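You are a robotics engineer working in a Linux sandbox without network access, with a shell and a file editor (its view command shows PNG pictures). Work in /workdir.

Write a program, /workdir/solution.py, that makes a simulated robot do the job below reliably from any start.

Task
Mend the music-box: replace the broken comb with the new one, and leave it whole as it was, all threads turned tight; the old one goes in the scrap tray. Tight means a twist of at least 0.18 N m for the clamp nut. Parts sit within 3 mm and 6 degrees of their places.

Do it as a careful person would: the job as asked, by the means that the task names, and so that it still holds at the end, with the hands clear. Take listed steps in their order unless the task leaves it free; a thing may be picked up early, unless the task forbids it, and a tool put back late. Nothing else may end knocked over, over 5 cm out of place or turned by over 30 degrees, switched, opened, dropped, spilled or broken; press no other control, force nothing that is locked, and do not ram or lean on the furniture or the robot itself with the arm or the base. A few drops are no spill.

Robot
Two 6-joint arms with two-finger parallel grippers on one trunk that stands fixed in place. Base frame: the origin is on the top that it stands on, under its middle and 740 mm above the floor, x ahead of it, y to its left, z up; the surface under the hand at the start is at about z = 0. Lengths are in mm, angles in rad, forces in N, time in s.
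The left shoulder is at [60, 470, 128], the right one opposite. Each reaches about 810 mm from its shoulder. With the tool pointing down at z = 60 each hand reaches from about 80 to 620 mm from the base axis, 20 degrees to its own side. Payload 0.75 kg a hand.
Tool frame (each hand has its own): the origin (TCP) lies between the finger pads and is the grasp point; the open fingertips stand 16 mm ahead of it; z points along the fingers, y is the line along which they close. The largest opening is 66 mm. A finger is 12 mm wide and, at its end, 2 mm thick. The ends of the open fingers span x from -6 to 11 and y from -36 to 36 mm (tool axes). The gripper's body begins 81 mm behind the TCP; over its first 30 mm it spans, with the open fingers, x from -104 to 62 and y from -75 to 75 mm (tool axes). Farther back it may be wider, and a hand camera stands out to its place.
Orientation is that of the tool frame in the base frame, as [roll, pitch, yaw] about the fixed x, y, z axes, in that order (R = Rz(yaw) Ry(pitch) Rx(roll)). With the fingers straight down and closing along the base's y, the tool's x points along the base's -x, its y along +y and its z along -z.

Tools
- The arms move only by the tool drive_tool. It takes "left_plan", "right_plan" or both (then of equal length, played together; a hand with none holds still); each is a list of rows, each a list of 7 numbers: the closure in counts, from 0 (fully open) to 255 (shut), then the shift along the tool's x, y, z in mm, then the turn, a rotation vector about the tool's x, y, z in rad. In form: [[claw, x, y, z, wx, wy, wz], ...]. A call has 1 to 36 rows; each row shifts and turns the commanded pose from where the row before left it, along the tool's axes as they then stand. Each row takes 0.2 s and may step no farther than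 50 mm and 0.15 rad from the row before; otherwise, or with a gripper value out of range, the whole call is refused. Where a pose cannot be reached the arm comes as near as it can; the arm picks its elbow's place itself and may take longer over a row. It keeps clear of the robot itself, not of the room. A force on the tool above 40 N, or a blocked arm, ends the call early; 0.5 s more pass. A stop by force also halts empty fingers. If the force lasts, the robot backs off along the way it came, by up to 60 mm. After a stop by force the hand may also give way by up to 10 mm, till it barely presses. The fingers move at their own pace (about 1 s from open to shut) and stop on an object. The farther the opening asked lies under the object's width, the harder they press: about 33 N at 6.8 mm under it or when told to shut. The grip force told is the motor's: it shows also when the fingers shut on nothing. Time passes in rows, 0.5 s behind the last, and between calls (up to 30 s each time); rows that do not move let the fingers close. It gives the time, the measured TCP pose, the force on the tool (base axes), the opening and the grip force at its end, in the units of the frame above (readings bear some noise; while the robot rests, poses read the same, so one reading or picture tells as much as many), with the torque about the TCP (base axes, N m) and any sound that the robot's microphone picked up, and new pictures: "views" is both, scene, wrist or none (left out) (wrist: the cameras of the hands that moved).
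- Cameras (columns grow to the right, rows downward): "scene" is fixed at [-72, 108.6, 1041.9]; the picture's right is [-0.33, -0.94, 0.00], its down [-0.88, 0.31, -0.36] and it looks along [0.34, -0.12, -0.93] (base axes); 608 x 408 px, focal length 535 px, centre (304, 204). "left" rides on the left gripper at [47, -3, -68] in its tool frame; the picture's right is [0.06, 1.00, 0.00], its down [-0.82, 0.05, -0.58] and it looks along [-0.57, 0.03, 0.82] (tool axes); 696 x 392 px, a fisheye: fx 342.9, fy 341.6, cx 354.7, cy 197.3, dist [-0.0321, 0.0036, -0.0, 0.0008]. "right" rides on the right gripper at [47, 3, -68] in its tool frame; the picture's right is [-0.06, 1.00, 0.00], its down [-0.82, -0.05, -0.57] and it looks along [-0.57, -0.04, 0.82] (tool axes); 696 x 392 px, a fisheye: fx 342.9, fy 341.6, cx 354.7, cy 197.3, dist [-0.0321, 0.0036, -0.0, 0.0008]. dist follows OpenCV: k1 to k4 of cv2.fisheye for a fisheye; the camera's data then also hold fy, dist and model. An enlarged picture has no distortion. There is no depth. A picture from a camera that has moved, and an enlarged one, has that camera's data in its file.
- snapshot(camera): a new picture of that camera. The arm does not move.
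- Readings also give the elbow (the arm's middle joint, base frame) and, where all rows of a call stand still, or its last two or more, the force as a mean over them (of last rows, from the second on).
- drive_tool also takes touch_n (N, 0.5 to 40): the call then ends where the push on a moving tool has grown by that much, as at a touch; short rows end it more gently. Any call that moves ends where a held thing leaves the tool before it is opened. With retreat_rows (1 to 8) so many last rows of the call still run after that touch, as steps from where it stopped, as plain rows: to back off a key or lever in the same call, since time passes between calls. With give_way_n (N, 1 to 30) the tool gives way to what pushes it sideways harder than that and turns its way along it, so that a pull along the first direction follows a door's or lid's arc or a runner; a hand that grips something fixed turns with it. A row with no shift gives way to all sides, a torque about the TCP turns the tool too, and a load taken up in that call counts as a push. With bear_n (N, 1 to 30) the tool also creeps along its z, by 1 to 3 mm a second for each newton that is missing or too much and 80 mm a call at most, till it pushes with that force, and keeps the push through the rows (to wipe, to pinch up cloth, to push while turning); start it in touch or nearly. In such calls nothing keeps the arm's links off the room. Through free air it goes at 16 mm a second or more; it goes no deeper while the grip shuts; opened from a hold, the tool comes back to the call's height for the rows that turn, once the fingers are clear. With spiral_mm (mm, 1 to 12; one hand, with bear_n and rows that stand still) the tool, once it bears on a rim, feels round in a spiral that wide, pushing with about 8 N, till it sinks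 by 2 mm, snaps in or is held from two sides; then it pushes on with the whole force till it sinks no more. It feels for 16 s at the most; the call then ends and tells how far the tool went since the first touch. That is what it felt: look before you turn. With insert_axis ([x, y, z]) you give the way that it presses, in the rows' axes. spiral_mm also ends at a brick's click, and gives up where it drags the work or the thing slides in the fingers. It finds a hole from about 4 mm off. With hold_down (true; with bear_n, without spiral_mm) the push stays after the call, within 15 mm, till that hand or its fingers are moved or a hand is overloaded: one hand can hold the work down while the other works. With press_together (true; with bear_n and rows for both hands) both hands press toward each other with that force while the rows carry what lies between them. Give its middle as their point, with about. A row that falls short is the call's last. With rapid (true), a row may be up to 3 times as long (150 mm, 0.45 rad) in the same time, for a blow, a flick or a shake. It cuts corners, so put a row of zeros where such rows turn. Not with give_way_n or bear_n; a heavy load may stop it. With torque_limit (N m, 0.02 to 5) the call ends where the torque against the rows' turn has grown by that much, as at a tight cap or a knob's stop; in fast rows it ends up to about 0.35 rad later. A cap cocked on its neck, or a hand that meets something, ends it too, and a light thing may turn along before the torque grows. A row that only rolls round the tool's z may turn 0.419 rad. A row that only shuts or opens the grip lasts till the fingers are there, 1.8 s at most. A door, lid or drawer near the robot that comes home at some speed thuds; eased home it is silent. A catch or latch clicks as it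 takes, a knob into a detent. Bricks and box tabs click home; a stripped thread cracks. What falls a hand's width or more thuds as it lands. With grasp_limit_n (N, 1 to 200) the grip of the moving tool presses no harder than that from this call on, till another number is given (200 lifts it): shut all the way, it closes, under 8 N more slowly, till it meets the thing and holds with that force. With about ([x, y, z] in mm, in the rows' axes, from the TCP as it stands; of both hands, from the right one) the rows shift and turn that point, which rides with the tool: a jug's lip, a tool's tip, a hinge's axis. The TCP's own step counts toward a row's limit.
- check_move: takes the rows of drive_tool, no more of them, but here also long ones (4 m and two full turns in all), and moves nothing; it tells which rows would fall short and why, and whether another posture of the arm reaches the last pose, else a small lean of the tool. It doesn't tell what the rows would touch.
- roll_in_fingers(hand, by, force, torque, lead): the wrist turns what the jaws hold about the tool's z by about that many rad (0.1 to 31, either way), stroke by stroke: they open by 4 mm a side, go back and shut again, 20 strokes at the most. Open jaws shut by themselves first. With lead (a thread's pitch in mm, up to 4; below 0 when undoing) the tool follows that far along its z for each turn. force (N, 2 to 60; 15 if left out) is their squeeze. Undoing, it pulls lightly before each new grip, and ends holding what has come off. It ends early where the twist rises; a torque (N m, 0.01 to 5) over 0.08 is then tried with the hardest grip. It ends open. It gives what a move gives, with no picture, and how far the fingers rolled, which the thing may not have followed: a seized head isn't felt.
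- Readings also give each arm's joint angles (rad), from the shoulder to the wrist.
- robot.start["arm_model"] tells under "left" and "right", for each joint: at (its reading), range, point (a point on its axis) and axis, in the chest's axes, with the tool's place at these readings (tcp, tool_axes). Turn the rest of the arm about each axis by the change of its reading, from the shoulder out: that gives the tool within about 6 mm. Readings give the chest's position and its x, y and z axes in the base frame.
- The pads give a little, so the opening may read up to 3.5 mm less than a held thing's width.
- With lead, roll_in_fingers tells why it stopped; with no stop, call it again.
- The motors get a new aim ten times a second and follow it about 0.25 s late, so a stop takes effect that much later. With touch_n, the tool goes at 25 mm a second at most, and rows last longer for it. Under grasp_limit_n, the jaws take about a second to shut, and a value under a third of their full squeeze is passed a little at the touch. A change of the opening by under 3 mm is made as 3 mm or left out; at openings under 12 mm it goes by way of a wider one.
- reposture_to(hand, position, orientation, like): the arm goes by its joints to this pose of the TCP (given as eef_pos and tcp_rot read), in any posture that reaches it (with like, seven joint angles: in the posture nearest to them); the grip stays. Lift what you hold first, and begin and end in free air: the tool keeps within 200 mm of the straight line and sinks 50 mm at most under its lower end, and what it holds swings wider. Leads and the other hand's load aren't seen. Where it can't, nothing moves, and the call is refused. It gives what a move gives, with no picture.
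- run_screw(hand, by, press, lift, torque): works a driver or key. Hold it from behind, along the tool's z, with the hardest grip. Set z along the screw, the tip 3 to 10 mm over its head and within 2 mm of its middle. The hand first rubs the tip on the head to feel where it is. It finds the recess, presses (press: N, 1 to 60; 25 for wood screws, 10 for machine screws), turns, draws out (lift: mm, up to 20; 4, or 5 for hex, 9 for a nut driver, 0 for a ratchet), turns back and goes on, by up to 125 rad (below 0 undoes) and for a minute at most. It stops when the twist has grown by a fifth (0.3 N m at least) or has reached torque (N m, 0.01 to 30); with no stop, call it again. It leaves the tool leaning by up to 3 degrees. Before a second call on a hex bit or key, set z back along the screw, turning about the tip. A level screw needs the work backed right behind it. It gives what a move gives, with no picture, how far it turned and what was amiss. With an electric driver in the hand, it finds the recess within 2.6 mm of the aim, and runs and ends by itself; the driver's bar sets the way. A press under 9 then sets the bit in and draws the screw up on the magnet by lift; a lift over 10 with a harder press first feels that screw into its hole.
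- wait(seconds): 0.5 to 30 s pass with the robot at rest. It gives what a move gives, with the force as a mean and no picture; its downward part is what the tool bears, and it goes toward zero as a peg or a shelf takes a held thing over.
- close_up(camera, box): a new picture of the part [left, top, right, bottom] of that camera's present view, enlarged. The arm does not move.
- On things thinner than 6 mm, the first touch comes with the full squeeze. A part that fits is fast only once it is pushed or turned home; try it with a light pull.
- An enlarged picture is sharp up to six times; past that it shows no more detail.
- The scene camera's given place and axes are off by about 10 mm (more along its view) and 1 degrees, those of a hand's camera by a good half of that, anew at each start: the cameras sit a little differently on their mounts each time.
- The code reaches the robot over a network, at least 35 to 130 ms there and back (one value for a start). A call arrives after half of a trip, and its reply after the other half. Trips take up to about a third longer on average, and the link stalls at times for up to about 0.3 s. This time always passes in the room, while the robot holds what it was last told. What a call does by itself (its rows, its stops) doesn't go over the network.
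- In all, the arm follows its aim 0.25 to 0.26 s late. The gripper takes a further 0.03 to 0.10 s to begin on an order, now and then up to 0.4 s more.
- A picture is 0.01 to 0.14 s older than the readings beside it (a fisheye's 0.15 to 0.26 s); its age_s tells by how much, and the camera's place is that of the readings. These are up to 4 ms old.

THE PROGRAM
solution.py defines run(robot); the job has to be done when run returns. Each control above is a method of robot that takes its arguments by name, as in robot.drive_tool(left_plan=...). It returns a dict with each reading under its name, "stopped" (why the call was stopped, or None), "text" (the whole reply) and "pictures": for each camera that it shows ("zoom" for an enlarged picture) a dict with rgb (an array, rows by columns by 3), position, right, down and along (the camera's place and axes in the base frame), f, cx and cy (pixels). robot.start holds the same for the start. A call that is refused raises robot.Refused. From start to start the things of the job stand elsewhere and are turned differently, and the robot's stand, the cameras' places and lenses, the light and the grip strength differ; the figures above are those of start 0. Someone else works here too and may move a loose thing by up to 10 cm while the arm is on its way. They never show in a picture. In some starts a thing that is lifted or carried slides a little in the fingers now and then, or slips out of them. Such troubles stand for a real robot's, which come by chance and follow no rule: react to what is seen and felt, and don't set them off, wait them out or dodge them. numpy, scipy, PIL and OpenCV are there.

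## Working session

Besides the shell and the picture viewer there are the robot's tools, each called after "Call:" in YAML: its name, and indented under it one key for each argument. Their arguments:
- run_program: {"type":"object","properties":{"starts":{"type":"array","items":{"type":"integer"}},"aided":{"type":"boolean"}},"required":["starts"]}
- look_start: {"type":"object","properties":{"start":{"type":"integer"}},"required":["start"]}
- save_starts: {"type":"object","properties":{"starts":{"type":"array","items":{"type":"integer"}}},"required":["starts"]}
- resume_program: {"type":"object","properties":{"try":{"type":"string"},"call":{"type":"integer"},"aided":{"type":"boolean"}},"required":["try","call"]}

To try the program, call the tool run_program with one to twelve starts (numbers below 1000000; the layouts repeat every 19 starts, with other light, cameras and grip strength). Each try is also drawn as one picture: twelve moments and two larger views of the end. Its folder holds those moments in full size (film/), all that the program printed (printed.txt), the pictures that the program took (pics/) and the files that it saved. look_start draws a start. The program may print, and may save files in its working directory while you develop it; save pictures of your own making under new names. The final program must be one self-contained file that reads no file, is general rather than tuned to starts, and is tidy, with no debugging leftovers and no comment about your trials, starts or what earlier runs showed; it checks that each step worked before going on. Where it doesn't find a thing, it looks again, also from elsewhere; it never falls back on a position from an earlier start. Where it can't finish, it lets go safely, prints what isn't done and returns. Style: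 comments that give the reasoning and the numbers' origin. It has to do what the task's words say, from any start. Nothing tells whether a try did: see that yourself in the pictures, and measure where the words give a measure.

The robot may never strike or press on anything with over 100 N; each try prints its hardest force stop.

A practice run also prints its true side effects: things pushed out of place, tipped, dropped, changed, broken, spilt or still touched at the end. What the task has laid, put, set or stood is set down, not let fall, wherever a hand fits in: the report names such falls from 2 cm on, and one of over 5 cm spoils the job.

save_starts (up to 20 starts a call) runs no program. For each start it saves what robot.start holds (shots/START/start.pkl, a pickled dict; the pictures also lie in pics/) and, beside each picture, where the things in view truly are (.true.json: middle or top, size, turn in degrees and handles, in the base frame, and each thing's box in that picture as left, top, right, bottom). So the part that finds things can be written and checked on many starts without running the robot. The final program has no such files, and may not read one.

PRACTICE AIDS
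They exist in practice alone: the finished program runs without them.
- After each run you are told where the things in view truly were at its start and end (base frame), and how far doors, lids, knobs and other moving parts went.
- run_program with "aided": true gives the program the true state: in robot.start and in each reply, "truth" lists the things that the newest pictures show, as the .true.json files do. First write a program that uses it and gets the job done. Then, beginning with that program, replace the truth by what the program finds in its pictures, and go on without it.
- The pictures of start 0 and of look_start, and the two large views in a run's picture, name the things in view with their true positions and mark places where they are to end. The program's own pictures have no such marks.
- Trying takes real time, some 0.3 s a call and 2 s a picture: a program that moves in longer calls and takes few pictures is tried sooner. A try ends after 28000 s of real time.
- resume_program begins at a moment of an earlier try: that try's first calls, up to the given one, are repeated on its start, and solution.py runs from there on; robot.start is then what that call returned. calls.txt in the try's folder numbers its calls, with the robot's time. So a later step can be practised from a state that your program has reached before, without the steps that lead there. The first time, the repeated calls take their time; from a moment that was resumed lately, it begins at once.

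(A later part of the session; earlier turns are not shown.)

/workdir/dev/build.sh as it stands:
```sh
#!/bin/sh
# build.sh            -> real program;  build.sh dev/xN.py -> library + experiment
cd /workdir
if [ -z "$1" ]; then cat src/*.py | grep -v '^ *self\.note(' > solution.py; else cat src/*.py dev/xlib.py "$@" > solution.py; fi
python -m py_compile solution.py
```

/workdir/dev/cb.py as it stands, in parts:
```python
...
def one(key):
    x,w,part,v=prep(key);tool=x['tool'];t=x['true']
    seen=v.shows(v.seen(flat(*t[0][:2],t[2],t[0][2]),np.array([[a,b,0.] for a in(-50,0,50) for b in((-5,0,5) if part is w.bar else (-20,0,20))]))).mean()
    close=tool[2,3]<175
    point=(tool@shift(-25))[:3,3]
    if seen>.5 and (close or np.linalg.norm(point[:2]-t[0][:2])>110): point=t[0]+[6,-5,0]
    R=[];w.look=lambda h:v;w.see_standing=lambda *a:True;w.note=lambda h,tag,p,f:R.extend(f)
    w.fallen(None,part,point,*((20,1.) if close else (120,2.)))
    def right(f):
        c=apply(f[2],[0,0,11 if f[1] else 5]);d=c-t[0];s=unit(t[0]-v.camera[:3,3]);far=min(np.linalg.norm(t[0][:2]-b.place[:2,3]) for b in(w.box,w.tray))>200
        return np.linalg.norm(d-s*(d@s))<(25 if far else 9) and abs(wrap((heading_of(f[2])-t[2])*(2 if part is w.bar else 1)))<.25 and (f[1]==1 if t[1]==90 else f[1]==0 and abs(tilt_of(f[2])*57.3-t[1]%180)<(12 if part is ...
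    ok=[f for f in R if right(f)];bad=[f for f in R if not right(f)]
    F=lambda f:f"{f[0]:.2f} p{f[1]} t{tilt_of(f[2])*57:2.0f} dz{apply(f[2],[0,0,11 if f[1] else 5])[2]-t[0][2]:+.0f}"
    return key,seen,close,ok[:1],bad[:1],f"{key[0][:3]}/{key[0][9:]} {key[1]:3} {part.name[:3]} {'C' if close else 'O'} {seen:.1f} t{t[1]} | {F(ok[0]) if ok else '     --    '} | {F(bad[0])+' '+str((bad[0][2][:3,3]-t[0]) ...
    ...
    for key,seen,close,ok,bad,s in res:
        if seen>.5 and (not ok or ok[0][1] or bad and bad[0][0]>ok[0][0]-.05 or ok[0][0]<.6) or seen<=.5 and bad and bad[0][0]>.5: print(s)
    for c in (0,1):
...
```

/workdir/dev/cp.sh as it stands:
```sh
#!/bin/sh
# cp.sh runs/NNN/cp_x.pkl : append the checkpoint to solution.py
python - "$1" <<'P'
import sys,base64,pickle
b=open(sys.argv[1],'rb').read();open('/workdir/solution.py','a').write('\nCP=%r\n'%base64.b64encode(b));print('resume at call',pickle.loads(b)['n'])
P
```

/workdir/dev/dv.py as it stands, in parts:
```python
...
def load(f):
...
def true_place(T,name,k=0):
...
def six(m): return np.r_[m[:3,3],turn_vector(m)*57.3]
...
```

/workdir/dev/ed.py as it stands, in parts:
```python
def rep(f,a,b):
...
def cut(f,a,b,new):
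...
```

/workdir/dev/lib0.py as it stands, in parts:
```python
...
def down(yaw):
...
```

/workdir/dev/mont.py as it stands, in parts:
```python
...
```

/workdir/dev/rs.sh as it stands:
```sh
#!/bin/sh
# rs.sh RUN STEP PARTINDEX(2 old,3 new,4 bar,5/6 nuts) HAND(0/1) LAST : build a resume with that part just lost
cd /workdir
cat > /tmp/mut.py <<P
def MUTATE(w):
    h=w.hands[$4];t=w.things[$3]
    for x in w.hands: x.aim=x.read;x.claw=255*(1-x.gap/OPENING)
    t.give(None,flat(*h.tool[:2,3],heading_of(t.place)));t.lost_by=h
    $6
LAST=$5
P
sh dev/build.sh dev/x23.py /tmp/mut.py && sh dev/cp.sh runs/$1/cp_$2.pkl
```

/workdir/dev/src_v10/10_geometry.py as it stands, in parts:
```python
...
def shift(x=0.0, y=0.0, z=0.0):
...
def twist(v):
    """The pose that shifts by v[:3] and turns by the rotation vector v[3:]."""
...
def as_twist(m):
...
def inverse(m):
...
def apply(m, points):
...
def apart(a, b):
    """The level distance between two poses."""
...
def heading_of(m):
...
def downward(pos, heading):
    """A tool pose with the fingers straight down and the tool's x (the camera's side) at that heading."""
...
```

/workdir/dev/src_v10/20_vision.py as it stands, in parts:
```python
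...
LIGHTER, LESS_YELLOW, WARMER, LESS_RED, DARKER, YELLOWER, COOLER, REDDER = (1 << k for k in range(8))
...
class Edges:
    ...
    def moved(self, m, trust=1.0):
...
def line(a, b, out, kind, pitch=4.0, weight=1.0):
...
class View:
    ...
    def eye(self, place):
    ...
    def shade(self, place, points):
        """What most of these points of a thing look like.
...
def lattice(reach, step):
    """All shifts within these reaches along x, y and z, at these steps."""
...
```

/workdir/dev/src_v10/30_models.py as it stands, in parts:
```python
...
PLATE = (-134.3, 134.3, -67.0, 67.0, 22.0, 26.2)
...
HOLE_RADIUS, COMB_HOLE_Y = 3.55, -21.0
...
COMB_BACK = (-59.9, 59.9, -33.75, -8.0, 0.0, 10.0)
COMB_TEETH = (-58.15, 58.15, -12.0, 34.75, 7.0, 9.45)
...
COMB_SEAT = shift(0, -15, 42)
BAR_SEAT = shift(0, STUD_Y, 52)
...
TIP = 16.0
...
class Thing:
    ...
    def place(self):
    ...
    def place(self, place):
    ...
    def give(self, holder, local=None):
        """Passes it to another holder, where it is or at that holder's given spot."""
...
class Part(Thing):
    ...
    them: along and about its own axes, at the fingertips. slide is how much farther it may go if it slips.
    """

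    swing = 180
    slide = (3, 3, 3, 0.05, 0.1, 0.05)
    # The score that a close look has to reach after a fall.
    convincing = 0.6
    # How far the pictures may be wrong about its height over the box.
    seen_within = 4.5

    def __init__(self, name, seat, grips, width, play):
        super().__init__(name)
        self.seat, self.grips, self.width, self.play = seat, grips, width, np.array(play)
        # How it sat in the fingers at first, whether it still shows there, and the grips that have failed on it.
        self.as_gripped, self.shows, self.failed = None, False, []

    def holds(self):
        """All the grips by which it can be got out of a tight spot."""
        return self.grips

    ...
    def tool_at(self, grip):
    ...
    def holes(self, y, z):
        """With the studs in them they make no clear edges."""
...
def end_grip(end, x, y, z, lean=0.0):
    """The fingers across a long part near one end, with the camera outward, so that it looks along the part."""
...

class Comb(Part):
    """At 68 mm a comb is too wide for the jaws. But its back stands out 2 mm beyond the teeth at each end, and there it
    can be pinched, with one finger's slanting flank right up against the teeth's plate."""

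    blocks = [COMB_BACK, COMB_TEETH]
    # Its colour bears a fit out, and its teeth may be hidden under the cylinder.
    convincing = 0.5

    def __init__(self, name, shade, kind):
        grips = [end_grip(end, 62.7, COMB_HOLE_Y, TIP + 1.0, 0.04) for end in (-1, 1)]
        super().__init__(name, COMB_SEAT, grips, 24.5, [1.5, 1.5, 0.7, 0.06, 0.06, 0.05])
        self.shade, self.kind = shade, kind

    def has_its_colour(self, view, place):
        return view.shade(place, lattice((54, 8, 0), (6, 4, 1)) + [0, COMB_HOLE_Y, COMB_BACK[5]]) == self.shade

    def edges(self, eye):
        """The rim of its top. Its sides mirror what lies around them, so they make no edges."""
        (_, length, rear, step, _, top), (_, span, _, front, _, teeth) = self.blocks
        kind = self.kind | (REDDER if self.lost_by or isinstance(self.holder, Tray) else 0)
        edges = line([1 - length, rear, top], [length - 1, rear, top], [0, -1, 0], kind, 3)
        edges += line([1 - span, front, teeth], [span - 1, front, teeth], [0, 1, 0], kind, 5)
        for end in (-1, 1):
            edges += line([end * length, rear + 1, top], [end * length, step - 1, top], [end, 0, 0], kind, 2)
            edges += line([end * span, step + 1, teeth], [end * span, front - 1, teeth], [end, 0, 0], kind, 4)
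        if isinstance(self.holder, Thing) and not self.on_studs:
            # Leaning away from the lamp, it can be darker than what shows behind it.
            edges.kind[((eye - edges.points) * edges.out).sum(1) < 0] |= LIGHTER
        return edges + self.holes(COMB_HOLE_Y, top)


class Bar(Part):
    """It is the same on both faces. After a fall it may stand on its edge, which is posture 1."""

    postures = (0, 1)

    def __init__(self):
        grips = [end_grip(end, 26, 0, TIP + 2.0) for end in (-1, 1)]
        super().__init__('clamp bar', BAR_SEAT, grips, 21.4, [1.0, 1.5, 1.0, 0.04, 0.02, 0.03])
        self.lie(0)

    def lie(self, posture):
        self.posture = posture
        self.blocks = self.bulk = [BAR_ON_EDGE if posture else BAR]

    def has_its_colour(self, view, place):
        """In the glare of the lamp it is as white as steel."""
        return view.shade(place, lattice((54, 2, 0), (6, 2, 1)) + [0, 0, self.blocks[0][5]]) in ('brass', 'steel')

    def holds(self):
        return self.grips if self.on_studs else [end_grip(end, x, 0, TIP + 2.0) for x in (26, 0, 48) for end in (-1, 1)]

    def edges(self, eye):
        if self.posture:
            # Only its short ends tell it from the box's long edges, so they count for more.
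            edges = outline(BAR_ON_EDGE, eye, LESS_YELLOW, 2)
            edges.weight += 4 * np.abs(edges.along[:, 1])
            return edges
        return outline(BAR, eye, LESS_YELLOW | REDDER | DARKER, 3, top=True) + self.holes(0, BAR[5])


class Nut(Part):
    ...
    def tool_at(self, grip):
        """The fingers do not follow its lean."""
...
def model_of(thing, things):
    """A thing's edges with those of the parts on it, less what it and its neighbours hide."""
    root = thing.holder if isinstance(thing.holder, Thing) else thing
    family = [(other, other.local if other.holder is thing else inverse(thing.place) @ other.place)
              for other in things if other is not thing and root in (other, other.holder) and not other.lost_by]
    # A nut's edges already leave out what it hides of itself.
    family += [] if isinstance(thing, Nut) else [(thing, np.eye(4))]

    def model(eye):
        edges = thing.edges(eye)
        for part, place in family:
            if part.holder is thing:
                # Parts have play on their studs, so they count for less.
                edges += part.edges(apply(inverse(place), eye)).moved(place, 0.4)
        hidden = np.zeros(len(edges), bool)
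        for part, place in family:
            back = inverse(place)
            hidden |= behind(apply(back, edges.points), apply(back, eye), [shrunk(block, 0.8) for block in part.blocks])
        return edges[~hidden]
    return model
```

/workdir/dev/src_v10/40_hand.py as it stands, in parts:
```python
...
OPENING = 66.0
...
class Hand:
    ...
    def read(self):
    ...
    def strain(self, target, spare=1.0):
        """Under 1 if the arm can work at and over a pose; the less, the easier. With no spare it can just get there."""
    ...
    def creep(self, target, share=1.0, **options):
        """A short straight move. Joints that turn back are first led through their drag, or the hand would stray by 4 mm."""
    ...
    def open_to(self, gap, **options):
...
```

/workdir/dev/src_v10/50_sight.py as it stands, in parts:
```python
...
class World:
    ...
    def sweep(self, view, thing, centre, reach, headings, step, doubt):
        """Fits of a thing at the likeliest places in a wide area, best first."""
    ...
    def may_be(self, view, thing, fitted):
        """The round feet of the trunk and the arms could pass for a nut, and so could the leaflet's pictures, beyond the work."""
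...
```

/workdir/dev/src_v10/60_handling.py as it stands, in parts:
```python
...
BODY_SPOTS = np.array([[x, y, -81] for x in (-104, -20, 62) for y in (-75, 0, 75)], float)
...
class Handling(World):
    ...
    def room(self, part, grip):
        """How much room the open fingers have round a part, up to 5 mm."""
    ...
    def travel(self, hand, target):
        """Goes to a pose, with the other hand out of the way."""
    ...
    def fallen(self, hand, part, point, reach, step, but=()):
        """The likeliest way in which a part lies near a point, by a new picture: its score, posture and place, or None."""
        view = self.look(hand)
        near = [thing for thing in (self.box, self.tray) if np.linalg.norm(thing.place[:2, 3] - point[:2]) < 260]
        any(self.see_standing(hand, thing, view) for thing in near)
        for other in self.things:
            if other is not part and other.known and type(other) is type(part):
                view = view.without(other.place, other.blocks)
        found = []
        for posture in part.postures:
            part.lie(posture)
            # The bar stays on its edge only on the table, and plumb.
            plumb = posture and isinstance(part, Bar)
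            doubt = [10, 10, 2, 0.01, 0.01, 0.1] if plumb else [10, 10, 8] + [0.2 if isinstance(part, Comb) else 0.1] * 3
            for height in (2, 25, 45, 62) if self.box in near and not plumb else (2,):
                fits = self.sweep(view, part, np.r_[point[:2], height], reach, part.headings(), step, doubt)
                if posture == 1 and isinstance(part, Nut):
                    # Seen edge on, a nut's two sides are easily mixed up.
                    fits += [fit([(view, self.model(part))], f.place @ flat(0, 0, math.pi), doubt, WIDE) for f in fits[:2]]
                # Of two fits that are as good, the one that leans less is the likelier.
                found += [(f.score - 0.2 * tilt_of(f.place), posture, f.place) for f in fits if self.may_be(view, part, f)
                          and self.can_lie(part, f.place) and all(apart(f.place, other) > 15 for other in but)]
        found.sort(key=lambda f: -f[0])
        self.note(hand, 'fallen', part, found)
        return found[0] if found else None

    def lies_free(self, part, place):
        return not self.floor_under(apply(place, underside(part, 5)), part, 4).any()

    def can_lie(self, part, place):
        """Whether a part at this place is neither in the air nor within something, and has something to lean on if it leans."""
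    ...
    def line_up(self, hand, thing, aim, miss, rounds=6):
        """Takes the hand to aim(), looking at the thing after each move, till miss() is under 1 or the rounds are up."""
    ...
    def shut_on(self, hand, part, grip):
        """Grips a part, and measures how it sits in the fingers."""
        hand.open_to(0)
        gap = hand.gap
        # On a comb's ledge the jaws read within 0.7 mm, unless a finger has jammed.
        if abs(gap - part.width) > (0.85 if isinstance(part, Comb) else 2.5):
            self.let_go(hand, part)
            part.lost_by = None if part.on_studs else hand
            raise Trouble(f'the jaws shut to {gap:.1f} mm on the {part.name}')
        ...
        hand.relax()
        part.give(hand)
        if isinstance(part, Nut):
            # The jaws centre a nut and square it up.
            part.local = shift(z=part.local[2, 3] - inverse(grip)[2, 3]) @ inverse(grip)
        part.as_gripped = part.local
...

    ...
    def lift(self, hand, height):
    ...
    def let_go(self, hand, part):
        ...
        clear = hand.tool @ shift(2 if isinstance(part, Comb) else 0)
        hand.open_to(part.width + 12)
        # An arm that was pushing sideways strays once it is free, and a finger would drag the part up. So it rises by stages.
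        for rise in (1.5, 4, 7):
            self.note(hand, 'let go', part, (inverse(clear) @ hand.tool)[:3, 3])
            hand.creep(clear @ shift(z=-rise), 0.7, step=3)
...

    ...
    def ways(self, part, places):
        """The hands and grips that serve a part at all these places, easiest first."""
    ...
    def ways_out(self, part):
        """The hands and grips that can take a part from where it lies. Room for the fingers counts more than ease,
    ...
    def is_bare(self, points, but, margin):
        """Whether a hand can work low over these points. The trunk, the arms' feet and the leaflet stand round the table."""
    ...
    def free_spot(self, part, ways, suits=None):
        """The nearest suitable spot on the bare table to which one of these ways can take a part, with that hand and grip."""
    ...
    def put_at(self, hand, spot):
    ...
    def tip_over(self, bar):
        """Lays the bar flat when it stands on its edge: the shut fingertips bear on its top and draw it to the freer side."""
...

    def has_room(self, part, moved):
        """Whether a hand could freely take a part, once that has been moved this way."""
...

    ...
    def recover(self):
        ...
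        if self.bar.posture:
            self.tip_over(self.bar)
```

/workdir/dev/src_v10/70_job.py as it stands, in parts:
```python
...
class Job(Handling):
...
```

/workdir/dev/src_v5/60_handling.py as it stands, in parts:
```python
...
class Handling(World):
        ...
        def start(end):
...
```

```bash
cd /workdir && python - <<'E'
exec(open('dev/ed.py').read())
cut(M,'class Comb(Part):','class Bar(Part):','''class Comb(Part):
    """At 68 mm a comb is too wide for the jaws. But its back stands out 2 mm beyond the teeth at each end, and there it
    can be pinched, with one finger's slanting flank right up against the teeth's plate.

    If it falls on the studs' tips, it can stay there like a ladder, with its teeth on the box's plate. That is
    posture 1. Its frame then stays level, where it would lie if its back were let down.
    """

    blocks = [COMB_BACK, COMB_TEETH]
    # Its colour bears a fit out, and its teeth may be hidden under the cylinder.
    convincing = 0.5
    # The studs' tips are 42 mm over the plate, which makes a ladder 43 degrees steep or a little more.
    ladder = twist([0, COMB_TEETH[3], 0, -0.83, 0, 0]) @ shift(0, -COMB_TEETH[3], -COMB_TEETH[4])

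    def __init__(self, name, shade, kind):
        super().__init__(name, COMB_SEAT, [], 0, [1.5, 1.5, 0.7, 0.06, 0.06, 0.05])
        self.shade, self.kind = shade, kind
        self.lie(0)

    def lie(self, posture):
        self.posture, self.is_ladder = posture, posture == 1
        if self.is_ladder:
            # It is pinched from behind, by the faces of its back.
            self.grips = [self.ladder @ twist([0, -31, 5, math.pi / 2, 0, 0]) @ downward([0, 0, 0], h) for h in (0, math.pi)]
            self.width, self.bulk = 9.0, [(*COMB_BACK[:2], -12, COMB_TEETH[3], 0, 56)]
        else:
            self.grips = [end_grip(end, 62.7, COMB_HOLE_Y, TIP + 1.0, 0.04) for end in (-1, 1)]
            self.width, self.bulk = 24.5, self.blocks

    def has_its_colour(self, view, place):
        """A ladder's top mirrors the brass, but its rear face shows the true colour."""
        if self.is_ladder:
            return view.shade(place @ self.ladder, lattice((54, 0, 2), (6, 1, 2)) + [0, COMB_BACK[2], 5]) == self.shade
        return view.shade(place, lattice((54, 8, 0), (6, 4, 1)) + [0, COMB_HOLE_Y, COMB_BACK[5]]) == self.shade

    def edges(self, eye):
        """The rim of its top. Its sides mirror what lies around them, so they make no edges."""
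        (_, length, rear, step, _, top), (_, span, _, front, _, teeth) = self.blocks
        kind = self.kind | (REDDER if self.lost_by or isinstance(self.holder, Tray) else 0)
        edges = line([1 - length, rear, top], [length - 1, rear, top], [0, -1, 0], kind, 3)
        edges += line([1 - span, front, teeth], [span - 1, front, teeth], [0, 1, 0], kind, 5)
        for end in (-1, 1):
            edges += line([end * length, rear + 1, top], [end * length, step - 1, top], [end, 0, 0], kind, 2)
            edges += line([end * span, step + 1, teeth], [end * span, front - 1, teeth], [end, 0, 0], kind, 4)
        if self.is_ladder:
            edges.kind |= LIGHTER
            edges += line([1 - length, rear, 0], [length - 1, rear, 0], [0, -1, -1], kind, 3)
            return (edges + self.holes(COMB_HOLE_Y, top)).moved(self.ladder)
        if isinstance(self.holder, Thing) and not self.on_studs:
            # Leaning away from the lamp, it can be darker than what shows behind it.
            edges.kind[((eye - edges.points) * edges.out).sum(1) < 0] |= LIGHTER
        return edges + self.holes(COMB_HOLE_Y, top)


''')
rep(M,"""    seen_within = 4.5

""","""    seen_within = 4.5
    is_ladder = False

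""")
rep(M,"""    # A nut's edges already leave out what it hides of itself.
    family += [] if isinstance(thing, Nut) else [(thing, np.eye(4))]""","""    # The edges of a nut, or of a part that does not lie flat, already leave out what it hides of itself.
    family += [] if isinstance(thing, Nut) or thing.posture else [(thing, np.eye(4))]""")
rep(A,"""                          and self.can_lie(part, f.place) and all(apart(f.place, other) > 15 for other in but)]
        found.sort(key=lambda f: -f[0])
""","""                          and self.can_lie(part, f.place)]
        if isinstance(part, Comb) and self.box in near:
            found += [(f.score, 1, f.place) for f in self.ladders(view, part, step)]
        found = sorted((f for f in found if all(apart(f[2], other) > 15 for other in but)), key=lambda f: -f[0])
""")
rep(A,"""    def lies_free(self""","""    def ladders(self, view, comb, step):
        \"\"\"Fits of a comb that stands like a ladder. The studs leave it free only along the box.\"\"\"
        comb.lie(1)
        likely = self.box.place @ shift(0, -24, PLATE[5])
        headings = heading_of(likely) + np.radians(range(-10, 11, 5))
        fits = self.sweep(view, comb, likely[:3, 3], 30, headings, step, [10, 10, 4, 0.06, 0.02, 0.1])
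        return [f for f in fits if self.may_be(view, comb, f)
                and np.abs(as_twist(inverse(likely) @ f.place) / [40, 12, 12, 0.25, 0.12, 0.25]).max() < 1]

    def lies_free(self""")
E
cat dev/ed.py; sed -i 's/        c=apply(f\[2\],\[0,0,11 if f\[1\] else 5\]);d=c-t\[0\]/        if f[1] and isinstance(part,Comb): f=(f[0],0,f[2]@Comb.ladder)\n        c=apply(f[2],[0,0,11 if f[1] else 5]);d=c-t[0]/' dev/cb.py && sed -i 's/    F=lambda f:f"/    F=lambda f:F0((f[0],0,f[2]@Comb.ladder))+"L" if f[1] and isinstance(part,Comb) else F0(f)\n    F0=lambda f:f"/' dev/cb.py && sed -i 's/        if seen>.5 and (not ok/        if "L" in s or seen>.5 and (not ok/' dev/cb.py && python dev/cb.py 068_start4 068_start7 068_start13
```

```text
def rep(f,a,b):
    s=open(f).read();assert s.count(a)==1,(f,a,s.count(a));open(f,'w').write(s.replace(a,b))
def cut(f,a,b,new):
    s=open(f).read();assert s.count(a)==1,(f,a,s.count(a));i=s.index(a);j=s.index(b,i) if b else len(s);open(f,'w').write(s[:i]+new+s[j:])
G,V,M,H,S,A,J=('/workdir/src/'+n+'.py' for n in('10_geometry','20_vision','30_models','40_hand','50_sight','60_handling','70_job'))
068/4  28 cla C 1.0 t0 | 0.68 p0 t 1 dz+1 | 0.65 p0 t 1 dz+1 [ -5. -21.  -4.]
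068/4  75 new O 1.0 t51 | 0.85 p0 t51 dz-4L | 0.63 p0 t51 dz-2L [-15. -18. -25.]
068/4  76 new O 0.4 t51 | 0.80 p0 t51 dz-1L | 0.46 p0 t52 dz-0L [-10.  22. -24.]
068/4  77 new O 1.0 t51 | 0.87 p0 t50 dz-1L | 
068/4  78 new O 1.0 t51 | 0.83 p0 t51 dz-0L | 0.44 p0 t51 dz+0L [-14. -13. -24.]
068/4  79 new C 1.0 t51 | 0.80 p0 t51 dz-2L | 0.61 p0 t51 dz-0L [-16. -21. -24.]
068/4  80 new O 0.8 t51 | 0.77 p0 t50 dz-1L | 
068/4 218 cla O 1.0 t31 |      --     | 0.55 p0 t11 dz+20 [-33.   9.  15.]
068/4 219 cla O 1.0 t31 |      --     | 0.56 p0 t 8 dz+22 [-32.   9.  17.]
068/4 220 cla O 0.7 t31 |      --     | 0.54 p0 t 8 dz+11 [-33.  10.   6.]
068/4 221 cla O 1.0 t31 |      --     | 0.37 p0 t 8 dz-25 [  21. -122.  -30.]
068/4 222 cla O 0.8 t31 |      --     | 0.58 p0 t 8 dz-1 [-28.  16.  -6.]
068/7  79 new O 1.0 t51 | 0.91 p0 t51 dz-4L | 
068/7  80 new O 0.7 t51 | 0.89 p0 t51 dz-3L | 0.62 p0 t44 dz-3L [-15.  -3. -28.]
068/7  81 new O 1.0 t51 | 0.85 p0 t51 dz-1L | 0.45 p0 t52 dz+1L [-23. -21. -23.]
068/7  82 new O 0.7 t51 | 0.88 p0 t51 dz-10L | 0.55 p0 t52 dz-9L [ -2.  30. -32.]
068/7  83 new O 1.0 t51 | 0.84 p0 t51 dz-1L | 0.41 p0 t 3 dz-23 [  6.   5. -28.]
068/7  84 new C 1.0 t51 | 0.85 p0 t51 dz-1L | 0.60 p0 t51 dz-2L [-23. -18. -25.]
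068/13  46 bro O 1.0 t44 | 0.68 p0 t44 dz-1L | 0.42 p0 t 6 dz+23 [ 7. -2. 18.]
068/13  47 bro O 1.0 t44 | 0.64 p0 t44 dz-1L | 0.46 p0 t 1 dz+23 [13. 23. 18.]
068/13  48 bro O 1.0 t44 | 0.70 p0 t44 dz+0L | 0.45 p0 t 3 dz+21 [ 8.  1. 16.]
068/13  49 bro O 0.7 t44 | 0.72 p0 t41 dz-8L | 0.43 p0 t12 dz+27 [11.  2. 22.]
068/13  50 bro O 0.7 t44 | 0.69 p0 t41 dz-9L | 0.44 p0 t34 dz-10 [ -2.  -6. -15.]
068/13  51 bro O 0.7 t44 | 0.59 p0 t43 dz-3L | 0.43 p0 t10 dz+26 [ 7.  2. 21.]
over 25 best right 20 right [0.59 0.71 0.78] wrong [0.46 0.56 0.63]
close 7 best right 7 right [0.67 0.71 0.79] wrong [0.59 0.62 0.65]
31 s
```

```bash
cd /workdir && python dev/cb.py | grep -v "^068/\(4\|7\|13\) " ; cat runs/068_start4/printed.txt | cut -c1-160 | head -40
```

```text
039/29  37 bro O 1.0 t0 |      --     | 0.71 p0 t 3 dz+3 [-7.  9. -2.]
045/11 120 new O 1.0 t19 |      --     | 0.84 p0 t16 dz+9 [ 12. -17.   4.]
045/11 121 new C 1.0 t19 | 0.37 p0 t22 dz-24 | 0.81 p0 t17 dz+8 [  9. -12.   3.]
045/11 133 new O 1.0 t19 |      --     | 0.84 p0 t16 dz+11 [ 15. -27.   7.]
045/11 134 new C 1.0 t19 |      --     | 0.82 p0 t16 dz+11 [ 15. -22.   6.]
045/15 425 cla C 1.0 t180 | 0.55 p0 t12 dz+10 | 0.57 p0 t13 dz+9 [ 4. -6.  4.]
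045/15 426 cla O 0.3 t180 | 0.49 p0 t 5 dz+9 | 0.59 p0 t 3 dz+62 [211. -79.  57.]
045/15 427 cla C 0.7 t180 |      --     | 0.67 p1 t 0 dz+10 [  5. -11.  -1.]
045/15 428 cla O 0.7 t180 | 0.63 p0 t11 dz+21 | 0.66 p0 t14 dz+12 [ 3. -9.  7.]
045/2  44 bro O 1.0 t12 | 0.60 p0 t 9 dz+2 | 0.48 p0 t12 dz+3 [ 1. -7. -2.]
045/8  39 cla O 1.0 t0 | 0.89 p0 t 3 dz-3 | 0.85 p0 t12 dz+6 [1. 1. 1.]
045/8  57 bro O 1.0 t23 |      --     | 0.52 p0 t 3 dz+35 [ 2. 15. 30.]
045/8  58 bro C 1.0 t23 |      --     | 0.54 p0 t13 dz+10 [0. 2. 5.]
045/8  59 bro O 1.0 t23 | 0.52 p0 t18 dz+21 | 0.45 p0 t24 dz+7 [-41.  -6.   2.]
045/8  60 bro O 0.7 t23 | 0.57 p0 t20 dz+13 | 0.40 p0 t 6 dz-5 [ -1.  -4. -10.]
045/8  61 bro O 0.4 t23 | 0.63 p0 t16 dz+10 | 0.59 p0 t12 dz+4 [ 1.  0. -1.]
048/2 141 cla O 1.0 t90 | 0.66 p1 t 0 dz-7 | 0.53 p0 t 2 dz+56 [ 130. -120.   51.]
048/2 143 cla O 0.7 t90 | 0.86 p1 t 0 dz+2 | 0.72 p1 t 0 dz+2 [ -3. -13.  -9.]
048/2 144 cla C 0.7 t90 | 0.75 p1 t 0 dz+1 | 0.61 p0 t 3 dz-5 [ -2.   1. -10.]
048/2 145 cla O 1.0 t90 | 0.89 p1 t 1 dz-3 | 0.55 p0 t 6 dz+24 [  36. -142.   19.]
048/2 146 cla C 1.0 t90 | 0.88 p1 t 0 dz+0 | 0.44 p0 t33 dz-19 [  1.  16. -23.]
048/8  40 cla O 1.0 t90 | 0.58 p1 t 0 dz-1 | 0.73 p1 t 0 dz+1 [ -0.  26. -10.]
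048/8  41 cla C 0.0 t90 |      --     | 0.57 p0 t 3 dz+45 [  44. -124.   40.]
048/8  42 cla O 1.0 t90 | 0.71 p1 t 0 dz+0 | 0.53 p0 t18 dz+11 [ 42. -69.   6.]
048/8  43 cla C 0.7 t90 | 0.42 p1 t 0 dz+1 | 0.51 p0 t13 dz-18 [ 12. -15. -23.]
048/8  44 cla O 0.3 t90 | 0.83 p1 t 0 dz+1 | 0.58 p1 t 0 dz+1 [  0.  14. -10.]
048/8  45 cla O 0.7 t90 |      --     | 0.61 p0 t 7 dz+12 [18.  5.  7.]
048/8 297 cla O 0.7 t90 | 0.62 p1 t 0 dz+1 | 0.60 p1 t 0 dz+1 [ -1.  42. -10.]
048/8 298 cla C 0.0 t90 |      --     | 0.56 p0 t 0 dz+39 [  30. -124.   34.]
048/8 299 cla O 1.0 t90 | 0.65 p1 t 1 dz+0 | 0.54 p0 t 4 dz+35 [ 28. -67.  30.]
048/8 301 cla O 0.3 t90 | 0.79 p1 t 0 dz+2 | 0.57 p0 t 4 dz+11 [  34. -177.    6.]
048/8 302 cla C 0.3 t90 |      --     | 0.58 p0 t 1 dz+52 [  28. -102.   47.]
048/11  31 cla O 1.0 t1 |      --     | 0.87 p0 t 5 dz-79 [-65. -68. -84.]
048/11  32 cla C 0.3 t1 |      --     | 0.89 p0 t 0 dz-77 [-63. -71. -82.]
048/11  45 bro O 1.0 t0 |      --     | 
048/11  46 bro C 0.9 t0 |      --     | 
048/11  71 new O 0.2 t0 |      --     | 0.80 p0 t27 dz+50 [106. 258.  46.]
048/11  72 new C 0.1 t0 |      --     | 0.76 p0 t27 dz+50 [102. 259.  45.]
048/11 101 cla O 1.0 t90 | 0.80 p1 t 2 dz+5 | 0.41 p0 t22 dz+22 [-56.  99.  18.]
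048/11 102 cla O 0.9 t90 |      --     | 0.50 p0 t 8 dz+85 [ 62. 119.  80.]
048/11 103 cla O 0.7 t90 |      --     | 0.43 p0 t 9 dz+51 [ 59. 103.  46.]
048/11 104 cla O 0.7 t90 |      --     | 0.54 p0 t11 dz+87 [ 59. 119.  82.]
048/11 105 cla O 1.0 t90 | 0.75 p1 t 1 dz-7 | 0.56 p0 t 2 dz+38 [-18.  56.  33.]
048/11 106 cla C 0.7 t90 | 0.85 p1 t 2 dz+5 | 0.55 p1 t 1 dz+4 [ 22. -20.  -7.]
048/15  56 bro C 1.0 t0 | 0.50 p0 t 2 dz+3 | 
048/15  65 new O 1.0 t0 |      --     | 0.91 p0 t 1 dz-1 [-35.   5.  -6.]
048/15  66 new C 1.0 t0 |      --     | 
048/15  90 cla O 1.0 t180 |      --     | 0.83 p0 t 2 dz-8 [  1. -34. -13.]
048/15  91 cla C 1.0 t180 |      --     | 0.51 p0 t 2 dz-9 [  7. -21. -14.]
068/17 128 cla O 1.0 t90 |      --     | 0.63 p0 t 1 dz+17 [ -7. -20.  12.]
068/17 129 cla O 1.0 t90 |      --     | 0.58 p0 t 3 dz+11 [-7. -6.  6.]
068/17 130 cla O 0.7 t90 |      --     | 0.63 p0 t 2 dz+11 [ -7. -10.   6.]
068/17 131 cla C 0.8 t90 |      --     | 0.63 p0 t 8 dz-19 [-15.   1. -24.]
068/17 132 cla O 1.0 t90 |      --     | 0.59 p0 t 3 dz+15 [ -7. -14.  10.]
068/17 133 cla O 1.0 t90 |      --     | 0.50 p0 t 7 dz+16 [ -7. -20.  11.]
068/17 139 cla O 1.0 t90 |      --     | 0.46 p0 t38 dz-37 [-35.  14. -41.]
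068/17 140 cla C 1.0 t90 |      --     | 0.46 p0 t 1 dz+4 [ 17. -15.  -1.]
068/17 141 cla O 0.7 t90 |      --     | 0.63 p0 t10 dz+20 [ -8. -17.  15.]
068/17 142 cla O 1.0 t90 |      --     | 0.42 p0 t10 dz+5 [-6. -7.  0.]
068/17 143 cla O 1.0 t90 |      --     | 0.44 p0 t 7 dz+15 [ -7. -23.  10.]
068/17 144 cla O 1.0 t90 |      --     | 
068/17 303 cla O 1.0 t95 |      --     | 0.45 p0 t32 dz-38 [-47. -18. -43.]
068/17 304 cla C 1.0 t95 |      --     | 0.47 p0 t 2 dz-6 [ 11.   1. -11.]
068/17 305 cla O 0.7 t95 |      --     | 0.53 p0 t10 dz+29 [40.  2. 24.]
068/17 306 cla C 1.0 t95 |      --     | 0.41 p0 t 3 dz-10 [ 18. -26. -15.]
068/17 307 cla O 1.0 t95 |      --     | 0.51 p0 t31 dz-33 [-49.  15. -38.]
068/17 308 cla C 0.8 t95 |      --     | 0.47 p0 t 4 dz-5 [  3. -22. -10.]
068/0  27 cla O 1.0 t0 |      --     | 0.41 p0 t 6 dz+8 [67.  2.  3.]
068/0  28 cla O 1.0 t0 |      --     | 0.35 p0 t17 dz+20 [ 1.  5. 15.]
068/0  29 cla O 0.7 t0 |      --     | 0.42 p0 t11 dz+13 [56. 62.  8.]
068/0  53 bro C 1.0 t21 | 0.60 p0 t20 dz+1 | 0.62 p0 t 7 dz+11 [2. 3. 6.]
068/2  28 cla O 1.0 t174 |      --     | 0.90 p0 t 3 dz-1 [ 0. -1. -6.]
068/2  29 cla C 1.0 t174 |      --     | 0.82 p0 t 1 dz+0 [ 0. -1. -5.]
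068/2  53 bro O 1.0 t0 |      --     | 0.68 p0 t16 dz-5 [ 18.   1. -10.]
068/2  54 bro C 1.0 t0 |      --     | 0.60 p0 t17 dz-7 [ 18.   1. -11.]
068/2  85 new O 0.0 t0 |      --     | 0.81 p0 t 9 dz+55 [-80. 241.  50.]
068/2  86 new C 0.0 t0 |      --     | 0.81 p0 t 9 dz+54 [-81. 241.  49.]
068/2  99 new O 1.0 t0 |      --     | 0.42 p0 t42 dz+55L [-102.  240.   30.]
068/2 100 new C 1.0 t0 |      --     | 
over 141 best right 103 right [0.52 0.71 0.8 ] wrong [0.54 0.6  0.91]
close 88 best right 70 right [0.37 0.74 0.81] wrong [0.58 0.62 0.89]
164 s
[3@201] FORCED DROP clamp bar [ 1.  1. 28.]
[3@203] Trouble: the clamp bar has slipped out of the right hand.
[4@275] FORCED DROP broken comb [ 0. -0. 38.]
[4@277] Trouble: the broken comb has slipped out of the left hand.
[5@379] FORCED DROP new comb [ 0. -0. 30.]
[5@381] Trouble: the new comb has slipped out of the right hand.
[5@441] Trouble: the new comb is nowhere to be seen.
[5@509] Trouble: the new comb is nowhere to be seen.
[5@597] Trouble: the right hand does not get to the new comb.
[5@663] Trouble: the right hand does not get to the new comb.
[5@744] Trouble: the right hand does not get to the new comb.
[6@790] FORCED DROP clamp bar [-1.  1. 21.]
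[6@844] Trouble: the clamp bar has slipped out of the right hand.
[6@919] Trouble: the clamp bar is nowhere to be seen.
[6@996] Trouble: the clamp bar is nowhere to be seen.
[6@1073] Trouble: the clamp bar is nowhere to be seen.
[6@1153] Trouble: the clamp bar is nowhere to be seen.
[6@1230] Trouble: the clamp bar is nowhere to be seen.
[6@1307] Trouble: the clamp bar is nowhere to be seen.
[6@1384] Trouble: the clamp bar is nowhere to be seen.
[6@1461] Trouble: the clamp bar is nowhere to be seen.
[6@1541] Trouble: the clamp bar is nowhere to be seen.
[6@1618] Trouble: the clamp bar is nowhere to be seen.
[6@1695] Trouble: the clamp bar is nowhere to be seen.
[6@1695] GAVE UP
```

```bash
cd /workdir && python - <<'E'
exec(open('dev/ed.py').read())
rep(A,"""        hand.open_to(part.width + 12)
        # An arm that was pushing sideways strays once it is free, and a finger would drag the part up. So it rises by stages.
        for rise in (1.5, 4, 7):
""","""        # On the table, a ladder is let down by the finger that is under it.
        hand.open_to(OPENING if part.is_ladder and part.holder is None else part.width + 12)
        # An arm that was pushing sideways strays once it is free, and a finger would drag the part up. So it rises by stages.
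        for rise in (1.5, 4, 7, 30)[:3 + part.is_ladder]:
""")
rep(A,"""        # On a comb's ledge the jaws read within 0.7 mm, unless a finger has jammed.
        if abs(gap - part.width) > (0.85 if isinstance(part, Comb) else 2.5):""","""        # On a comb's ledge the jaws read within 0.7 mm, unless a finger has jammed.
        if abs(gap - part.width) > (0.85 if isinstance(part, Comb) and not part.is_ladder else 2.5):""")
rep(A,"""        if isinstance(part, Nut):
            # It may have toppled.
            part.lost_by = hand""","""        if isinstance(part, Nut) or part.is_ladder:
            # It may have toppled.
            part.lost_by = hand""")
rep(A,"""    def has_room(self""","""    def lay_down(self, comb):
        \"\"\"Takes a comb that stands like a ladder off the box, and lays it flat on the table.\"\"\"
        def suits(spot, ease):
            return self.is_bare(np.concatenate([apply(spot @ grip, BODY_SPOTS) for grip in comb.grips]), comb, 15)
        spot, hand, grip = self.free_spot(comb, self.ways_out(comb), suits)
        comb.failed.append((hand, grip))
        hand.open_to(comb.width + 20)
        self.travel(hand, comb.tool_at(grip) @ shift(z=-110))
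        self.line_up(hand, self.box, lambda: comb.tool_at(grip) @ shift(z=-40), lambda off: np.abs(off[:3]).max() / 2.5)
        hand.creep(comb.tool_at(grip), step=3, touch_n=12.0)
        self.shut_on(hand, comb, grip)
        self.lift(hand, 55)
        comb.failed.clear()
        self.put_at(hand, spot)

    def has_room(self""")
rep(A,"""            self.tip_over(self.bar)
""","""            self.tip_over(self.bar)
        for comb in (self.old, self.new):
            if comb.is_ladder:
                self.lay_down(comb)
""")
E
cat > /tmp/t.py <<'E'
exec(open('dev/dv.py').read())
c=Comb('x','steel',1);c.lie(1)
for g in c.grips: print((shift(0,-24,26.2)@g).round(2))
# reach over all layouts
import os
for s in range(19):
    st=pickle.load(open(f'shots/{s}/start.pkl','rb'))
    class R: start=st
    w=Job(R)
    T={}
    for t in json.load(open(glob.glob(f'shots/{s}/pics/*scene.true.json')[0]))['things'] if 0 else json.load(open(glob.glob(f'shots/{s}/pics/*scene.true.json')[0])):
        T.setdefault(t['name'],[]).append(t)
    w.box.local=true_place(T,'musical box');w.box.local[2,3]=0
    w.tray.local=true_place(T,'scrap tray');w.tray.local[2,3]=0
    w.new.local=true_place(T,'new comb')
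    for n in w.nuts: n.give(w.box,n.rest)
    try:
        w.bar.give(None)
        spot,_,_=w.free_spot(w.bar,w.ways_out(w.bar),lambda spot, ease: any(hand.strain(spot @ grip) < ease for hand, grip in w.ways(w.bar, [spot, w.box.place@BAR_SEAT])));w.bar.local=spot
    except Trouble as e: print(e)
    comb=w.old;comb.lie(1);comb.give(w.box,shift(0,-24,26.2))
    o=[(h.side[0],round(h.strain(comb.tool_at(g)),2),round(h.strain(comb.tool_at(g),0),2),round(h.strain(comb.tool_at(g)@shift(z=-40),0),2),round(h.strain(comb.tool_at(g)@shift(z=-110),0),2),round(w.room(comb,g))) for h in w.hands for g in comb.grips]
    try:
        spot,h,g=w.free_spot(comb,w.ways_out(comb),lambda spot,ease:w.is_bare(np.concatenate([apply(spot @ grip, BODY_SPOTS) for grip in comb.grips]), comb, 15));r=(h.side,six(spot).round()[[0,1,5]])
    except Trouble as e: r=e
    print(s,six(w.box.place).round()[[0,1,5]],*[' '.join(map(str,a))+' |' for a in o if a[2]<1.1],r)
E
python /tmp/t.py
```

```text
[[  1.     0.     0.     0.  ]
 [  0.    -0.74   0.67 -35.1 ]
 [  0.    -0.67  -0.74  73.37]
 [  0.     0.     0.     1.  ]]
[[ -1.     0.     0.     0.  ]
 [  0.     0.74   0.67 -35.1 ]
 [  0.     0.67  -0.74  73.37]
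 [  0.     0.     0.     1.  ]]Traceback (most recent call last):
  File "/tmp/t.py", line 12, in <module>
    T.setdefault(t['name'],[]).append(t)
                 ~^^^^^^^^
TypeError: string indices must be integers, not 'str'
```

```bash
cd /workdir && sed -i "s/\['things'\] if 0 else json.load(open(glob.glob(f'shots\/{s}\/pics\/\*scene.true.json')\[0\])):/['things']:/" /tmp/t.py && head -c 300 shots/0/pics/*scene.true.json; python /tmp/t.py | tail -19
```

```text
{"time_s": 0.0, "things": [{"name": "musical box", "centre": [203.0, -20.0, 40.0], "size": [300.0, 160.0, 80.0], "yaw": -65.0, "tilt": 0, "foot_top_z": [0.0, 80.0], "box": [234, 175, 393, 328]}, {"name": "new comb", "centre": [418.0, -257.0, 5.0], "size": [120.0, 68.0, 10.0], "yaw": -79.0, "tilt": 00 [203. -20. -65.] l 1.04 0.97 1.1 1.27 5 | l 0.98 0.94 0.98 1.04 5 | r 0.96 0.93 1.1 1.27 5 | ('right', array([  10., -200.,  -65.]))
1 [ 298.   88. -119.] l 1.13 1.05 1.02 0.99 5 | l 0.59 0.56 0.59 0.92 5 | r 1.12 1.08 1.11 1.16 5 | r 1.12 1.08 1.11 1.16 5 | ('left', array([  50.,  200., -119.]))
2 [208.  96. -88.] l 0.82 0.79 0.97 1.38 5 | r 0.98 0.95 0.96 0.99 5 | r 1.16 1.08 1.07 1.38 5 | ('right', array([ 130., -180.,  -68.]))
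3 [ 234. -164.  -76.] r 0.69 0.64 0.77 0.98 5 | ('right', array([  10., -220.,  -76.]))
4 [ 291.  -99. -101.] l 1.1 1.02 1.02 1.01 5 | l 0.95 0.92 0.92 0.93 5 | r 0.73 0.7 0.72 0.78 5 | ('right', array([  10., -220., -101.]))
5 [268. -22. -75.] l 0.94 0.91 0.93 0.97 5 | r 0.74 0.71 0.71 0.99 5 | r 1.18 1.09 1.09 1.07 5 | ('right', array([  70., -220.,  -75.]))
6 [290. -92. -68.] l 1.1 1.06 1.08 1.13 5 | l 1.09 1.06 1.08 1.13 5 | r 0.6 0.58 0.57 0.73 5 | r 1.17 1.09 1.06 1.04 5 | ('right', array([  50., -220.,  -68.]))
7 [ 241.   16. -115.] l 1.16 1.08 1.06 1.05 5 | l 0.72 0.7 0.81 1.02 5 | r 0.97 0.94 0.97 1.02 5 | r 1.07 0.99 0.97 1.02 5 | ('left', array([  70.,  200., -115.]))
8 [263.  -7. -95.] l 0.82 0.79 0.8 1.16 5 | r 0.85 0.82 0.83 1.05 5 | ('right', array([  50., -220.,  -95.]))
9 [278. -50. -50.] l 1.1 1.06 1.1 1.16 5 | l 1.1 1.06 1.1 1.16 5 | r 0.61 0.58 0.57 0.9 5 | r 1.08 1.0 0.97 0.92 5 | ('right', array([  30., -180.,  -50.]))
10 [ 287.  -21. -110.] l 1.13 1.04 1.04 1.03 5 | l 0.79 0.76 0.75 0.88 5 | r 0.9 0.87 0.89 0.94 5 | ('left', array([ 110.,  200., -110.]))
11 [293.  14. -46.] l 1.01 0.98 1.01 1.08 5 | l 1.01 0.98 1.01 1.08 5 | r 0.7 0.68 0.65 0.63 5 | r 0.99 0.92 0.9 0.87 5 | ('right', array([  70., -180.,  -46.]))
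12 [ 213.  -53. -124.] l 1.1 1.02 1.01 1.0 5 | l 0.89 0.87 1.09 1.72 5 | r 0.89 0.86 0.9 0.97 5 | r 1.01 0.94 1.09 1.72 5 | ('right', array([  30., -240., -104.]))
13 [ 230.  -31. -130.] l 1.07 1.0 0.98 0.97 5 | l 0.76 0.73 0.84 0.99 5 | r 0.95 0.92 0.96 1.05 5 | r 0.98 0.92 0.96 1.05 5 | ('right', array([ 110., -260., -130.]))
14 [ 215. -108.  -67.] l 1.11 1.08 1.11 1.16 5 | l 1.11 1.08 1.11 1.16 5 | r 0.62 0.6 0.62 0.84 5 | ('right', array([  10., -200.,  -67.]))
15 [ 225.  -82. -131.] l 1.04 0.96 0.96 0.95 5 | l 0.8 0.77 0.89 1.3 5 | r 0.87 0.84 0.88 0.96 5 | r 0.98 0.91 0.89 1.3 5 | ('right', array([  30., -280., -131.]))
16 [210.   0. -58.] l 1.01 0.94 1.01 1.16 5 | l 0.97 0.94 0.97 1.04 5 | r 0.9 0.87 1.01 1.16 5 | r 1.15 1.06 1.05 1.03 5 | ('right', array([  50., -200.,  -58.]))
17 [247. -10. -89.] l 0.85 0.82 0.84 1.25 5 | r 0.81 0.78 0.85 1.41 5 | ('left', array([ 10., 220., -89.]))
18 [349. -46. -73.] l 1.16 1.07 1.06 1.03 5 | l 1.01 0.98 0.99 1.03 5 | r 0.72 0.69 0.68 0.68 5 | r 1.12 1.04 1.03 1.02 5 | ('right', array([ 150., -200.,  -73.]))
```

```bash
cd /workdir && python - <<'E'
exec(open('dev/ed.py').read())
rep(M,"""            # It is pinched from behind, by the faces of its back.
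            self.grips = [self.ladder @ twist([0, -31, 5, math.pi / 2, 0, 0]) @ downward([0, 0, 0], h) for h in (0, math.pi)]
""","""            # It is pinched from behind, by the faces of its back. A slant to the side can keep the wrist off the trunk.
            back = self.ladder @ twist([0, -31, 5, math.pi / 2, 0, 0])
            self.grips = [back @ end_grip(end, 0, 0, 0, lean) for end in (-1, 1) for lean in (-0.35, 0, 0.35)]
""")
cut(A,"    def lay_down(self","    def has_room(self",'''    def lay_down(self, comb):
        """Takes a comb that stands like a ladder off the box, and lays it flat on the table."""
        ways = self.ways_out(comb)[:1]
        spot, hand, grip = self.free_spot(comb, ways, lambda spot, _: self.is_bare(apply(spot @ ways[0][1], BODY_SPOTS), comb, 15))
        comb.failed.append((hand, grip))
        before = grip @ shift(z=-32)
        hand.open_to(comb.width + 20)
        self.travel(hand, shift(z=60) @ comb.place @ before)
        self.line_up(hand, self.box, lambda: comb.place @ before, lambda off: np.abs(off[:3]).max() / 2.5)
        hand.creep(comb.place @ grip, step=3, touch_n=12.0)
        self.shut_on(hand, comb, grip)
        self.lift(hand, 55)
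        comb.failed.clear()
        self.put_at(hand, spot)

''')
s=open('/tmp/t.py').read()
i=s.index("    o=[(h.side");s=s[:i]+'''    W=w.ways_out(comb)
    o=[(h.side[0],[np.allclose(g,k) for k in comb.grips].index(True),round(h.strain(comb.tool_at(g)),2),round(h.strain(comb.tool_at(g)@shift(z=-32),0),2),round(h.strain(shift(z=60)@comb.tool_at(g)@shift(z=-32),0),2),round(w.room(comb,g))) for h,g in W[:3]]
    try:
        spot,h,g=w.free_spot(comb,W[:1],lambda spot,ease:w.is_bare(apply(spot @ W[0][1], BODY_SPOTS), comb, 15));r=(h.side,six(spot).round()[[0,1,5]],apply(spot@g,BODY_SPOTS)[:,2].min().round())
    except Trouble as e: r=e
    print(s,six(w.box.place).round()[[0,1,5]],*[' '.join(map(str,a))+' |' for a in o],r)
'''
open('/tmp/t.py','w').write(s)
E
python /tmp/t.py | tail -19; cp /tmp/t.py dev/ladder_reach.py
```

```text
0 [203. -20. -65.] r 3 0.76 0.74 0.74 5 | l 0 0.88 1.03 1.03 5 | r 4 0.96 1.06 1.06 5 | ('right', array([  10., -180.,  -65.]), np.float64(37.0))
1 [ 298.   88. -119.] l 1 0.59 0.58 0.6 5 | l 0 0.66 0.67 0.85 5 | l 2 0.67 0.64 0.68 5 | ('left', array([  90.,  200., -119.]), np.float64(56.0))
2 [208.  96. -88.] l 0 0.71 0.71 0.71 5 | l 1 0.82 0.93 0.93 5 | l 2 0.84 1.0 1.0 5 | ('left', array([ 130., -200., -128.]), np.float64(37.0))
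3 [ 234. -164.  -76.] r 5 0.64 0.63 0.69 5 | r 4 0.69 0.72 0.98 5 | r 3 0.98 0.98 0.98 5 | ('right', array([  10., -240.,  -76.]), np.float64(26.0))
4 [ 291.  -99. -101.] r 3 0.63 0.59 0.64 5 | r 4 0.73 0.72 0.75 5 | r 5 0.83 0.83 0.86 5 | ('right', array([  30., -200., -101.]), np.float64(37.0))
5 [268. -22. -75.] r 3 0.64 0.6 0.64 5 | r 4 0.74 0.71 0.74 5 | r 5 0.83 0.82 0.85 5 | ('right', array([  70., -180.,  -75.]), np.float64(37.0))
6 [290. -92. -68.] r 4 0.6 0.57 0.62 5 | r 3 0.67 0.67 0.9 5 | r 5 0.69 0.67 0.71 5 | ('right', array([  70., -220.,  -68.]), np.float64(56.0))
7 [ 241.   16. -115.] l 0 0.62 0.61 0.61 5 | l 1 0.72 0.79 0.79 5 | l 2 0.79 0.91 0.91 5 | ('left', array([  50.,  180., -115.]), np.float64(37.0))
8 [263.  -7. -95.] l 0 0.72 0.7 0.72 5 | r 3 0.74 0.72 0.74 5 | l 1 0.82 0.8 0.83 5 | ('left', array([ 30., 180., -95.]), np.float64(37.0))
9 [278. -50. -50.] r 4 0.61 0.57 0.61 5 | r 2 0.63 0.62 0.67 5 | r 5 0.68 0.65 0.68 5 | ('right', array([  50., -200.,  -50.]), np.float64(56.0))
10 [ 287.  -21. -110.] l 0 0.7 0.65 0.69 5 | l 1 0.79 0.75 0.79 5 | r 3 0.79 0.76 0.79 5 | ('left', array([  90.,  160., -110.]), np.float64(37.0))
11 [293.  14. -46.] r 2 0.67 0.62 0.66 5 | r 4 0.7 0.66 0.7 5 | r 3 0.75 0.66 0.66 5 | ('right', array([  90., -180.,   14.]), np.float64(26.0))
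12 [ 213.  -53. -124.] l 0 0.77 0.79 0.79 5 | r 3 0.85 1.02 1.02 5 | r 4 0.89 0.89 0.92 5 | ('left', array([  70.,  180., -104.]), np.float64(37.0))
13 [ 230.  -31. -130.] l 0 0.66 0.62 0.65 5 | l 1 0.76 0.82 0.82 5 | l 2 0.84 1.0 1.0 5 | ('left', array([  50.,  180., -110.]), np.float64(37.0))
14 [ 215. -108.  -67.] r 4 0.62 0.62 0.73 5 | r 5 0.73 0.82 0.82 5 | r 3 0.8 0.98 0.98 5 | ('right', array([  10., -240.,  -67.]), np.float64(56.0))
15 [ 225.  -82. -131.] l 0 0.74 0.68 0.72 5 | r 3 0.78 0.85 0.85 5 | l 1 0.8 0.86 0.86 5 | ('left', array([  90.,  160., -111.]), np.float64(37.0))
16 [210.   0. -58.] r 3 0.72 0.7 0.7 5 | l 0 0.87 0.96 0.96 5 | r 4 0.9 0.98 0.98 5 | ('right', array([  10., -180.,  -58.]), np.float64(37.0))
17 [247. -10. -89.] r 3 0.71 0.78 0.78 5 | l 0 0.75 0.82 0.82 5 | r 4 0.81 0.81 0.83 5 | ('right', array([ 270., -400., -169.]), np.float64(37.0))
18 [349. -46. -73.] r 3 0.65 0.6 0.64 5 | r 4 0.72 0.68 0.72 5 | r 5 0.81 0.79 0.82 5 | ('right', array([ 130., -160.,  -73.]), np.float64(37.0))
```

```bash
cd /workdir && sh dev/rs.sh 068_start7 5 3 1 5
```

```text
resume at call 354
```

Call:
resume_program:
  try: "068_start7"
  call: 402
  aided: true

```text
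start 7: the program ran to its end; ended at 773 s after 125 calls; force stops 0; side effects: none; picture: runs/069_start7/film.png
truly, at the start (base frame, mm): musical box middle [241.0, 16.0, 40.0], turned -115.0 degrees; new comb middle [289.0, -271.0, 5.0], turned -109.0 degrees; clamp bar middle [208.0, 32.0, 56.0], turned -115.0 degrees; clamp nut middle [226.0, 70.0, 67.0], turned -115.0 degrees; clamp nut middle [191.0, -6.0, 67.0], turned -115.0 degrees; broken comb middle [228.0, 23.0, 47.0], turned -115.0 degrees; scrap tray inside top [280.0, 338.0, 4.0], turned -96.0 degrees; scrap tray middle [280.0, 338.0, 13.0], turned -96.0 degrees; leaflet middle [532.0, 56.0, 133.0], turned -99.0 degrees
truly, at the end (base frame, mm): musical box middle [241.0, 16.0, 40.0], turned -115.0 degrees; new comb middle [227.0, 23.0, 47.0], turned -115.0 degrees; clamp bar middle [138.0, 157.0, 4.0], turned -115.0 degrees; clamp nut middle [249.0, 118.0, 33.0], turned -9.0 degrees; clamp nut middle [167.0, -54.0, 33.0], turned 138.0 degrees; broken comb middle [278.0, 349.0, 9.0], turned 84.0 degrees; scrap tray inside top [280.0, 338.0, 4.0], turned -96.0 degrees; scrap tray middle [280.0, 338.0, 13.0], turned -96.0 degrees
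```

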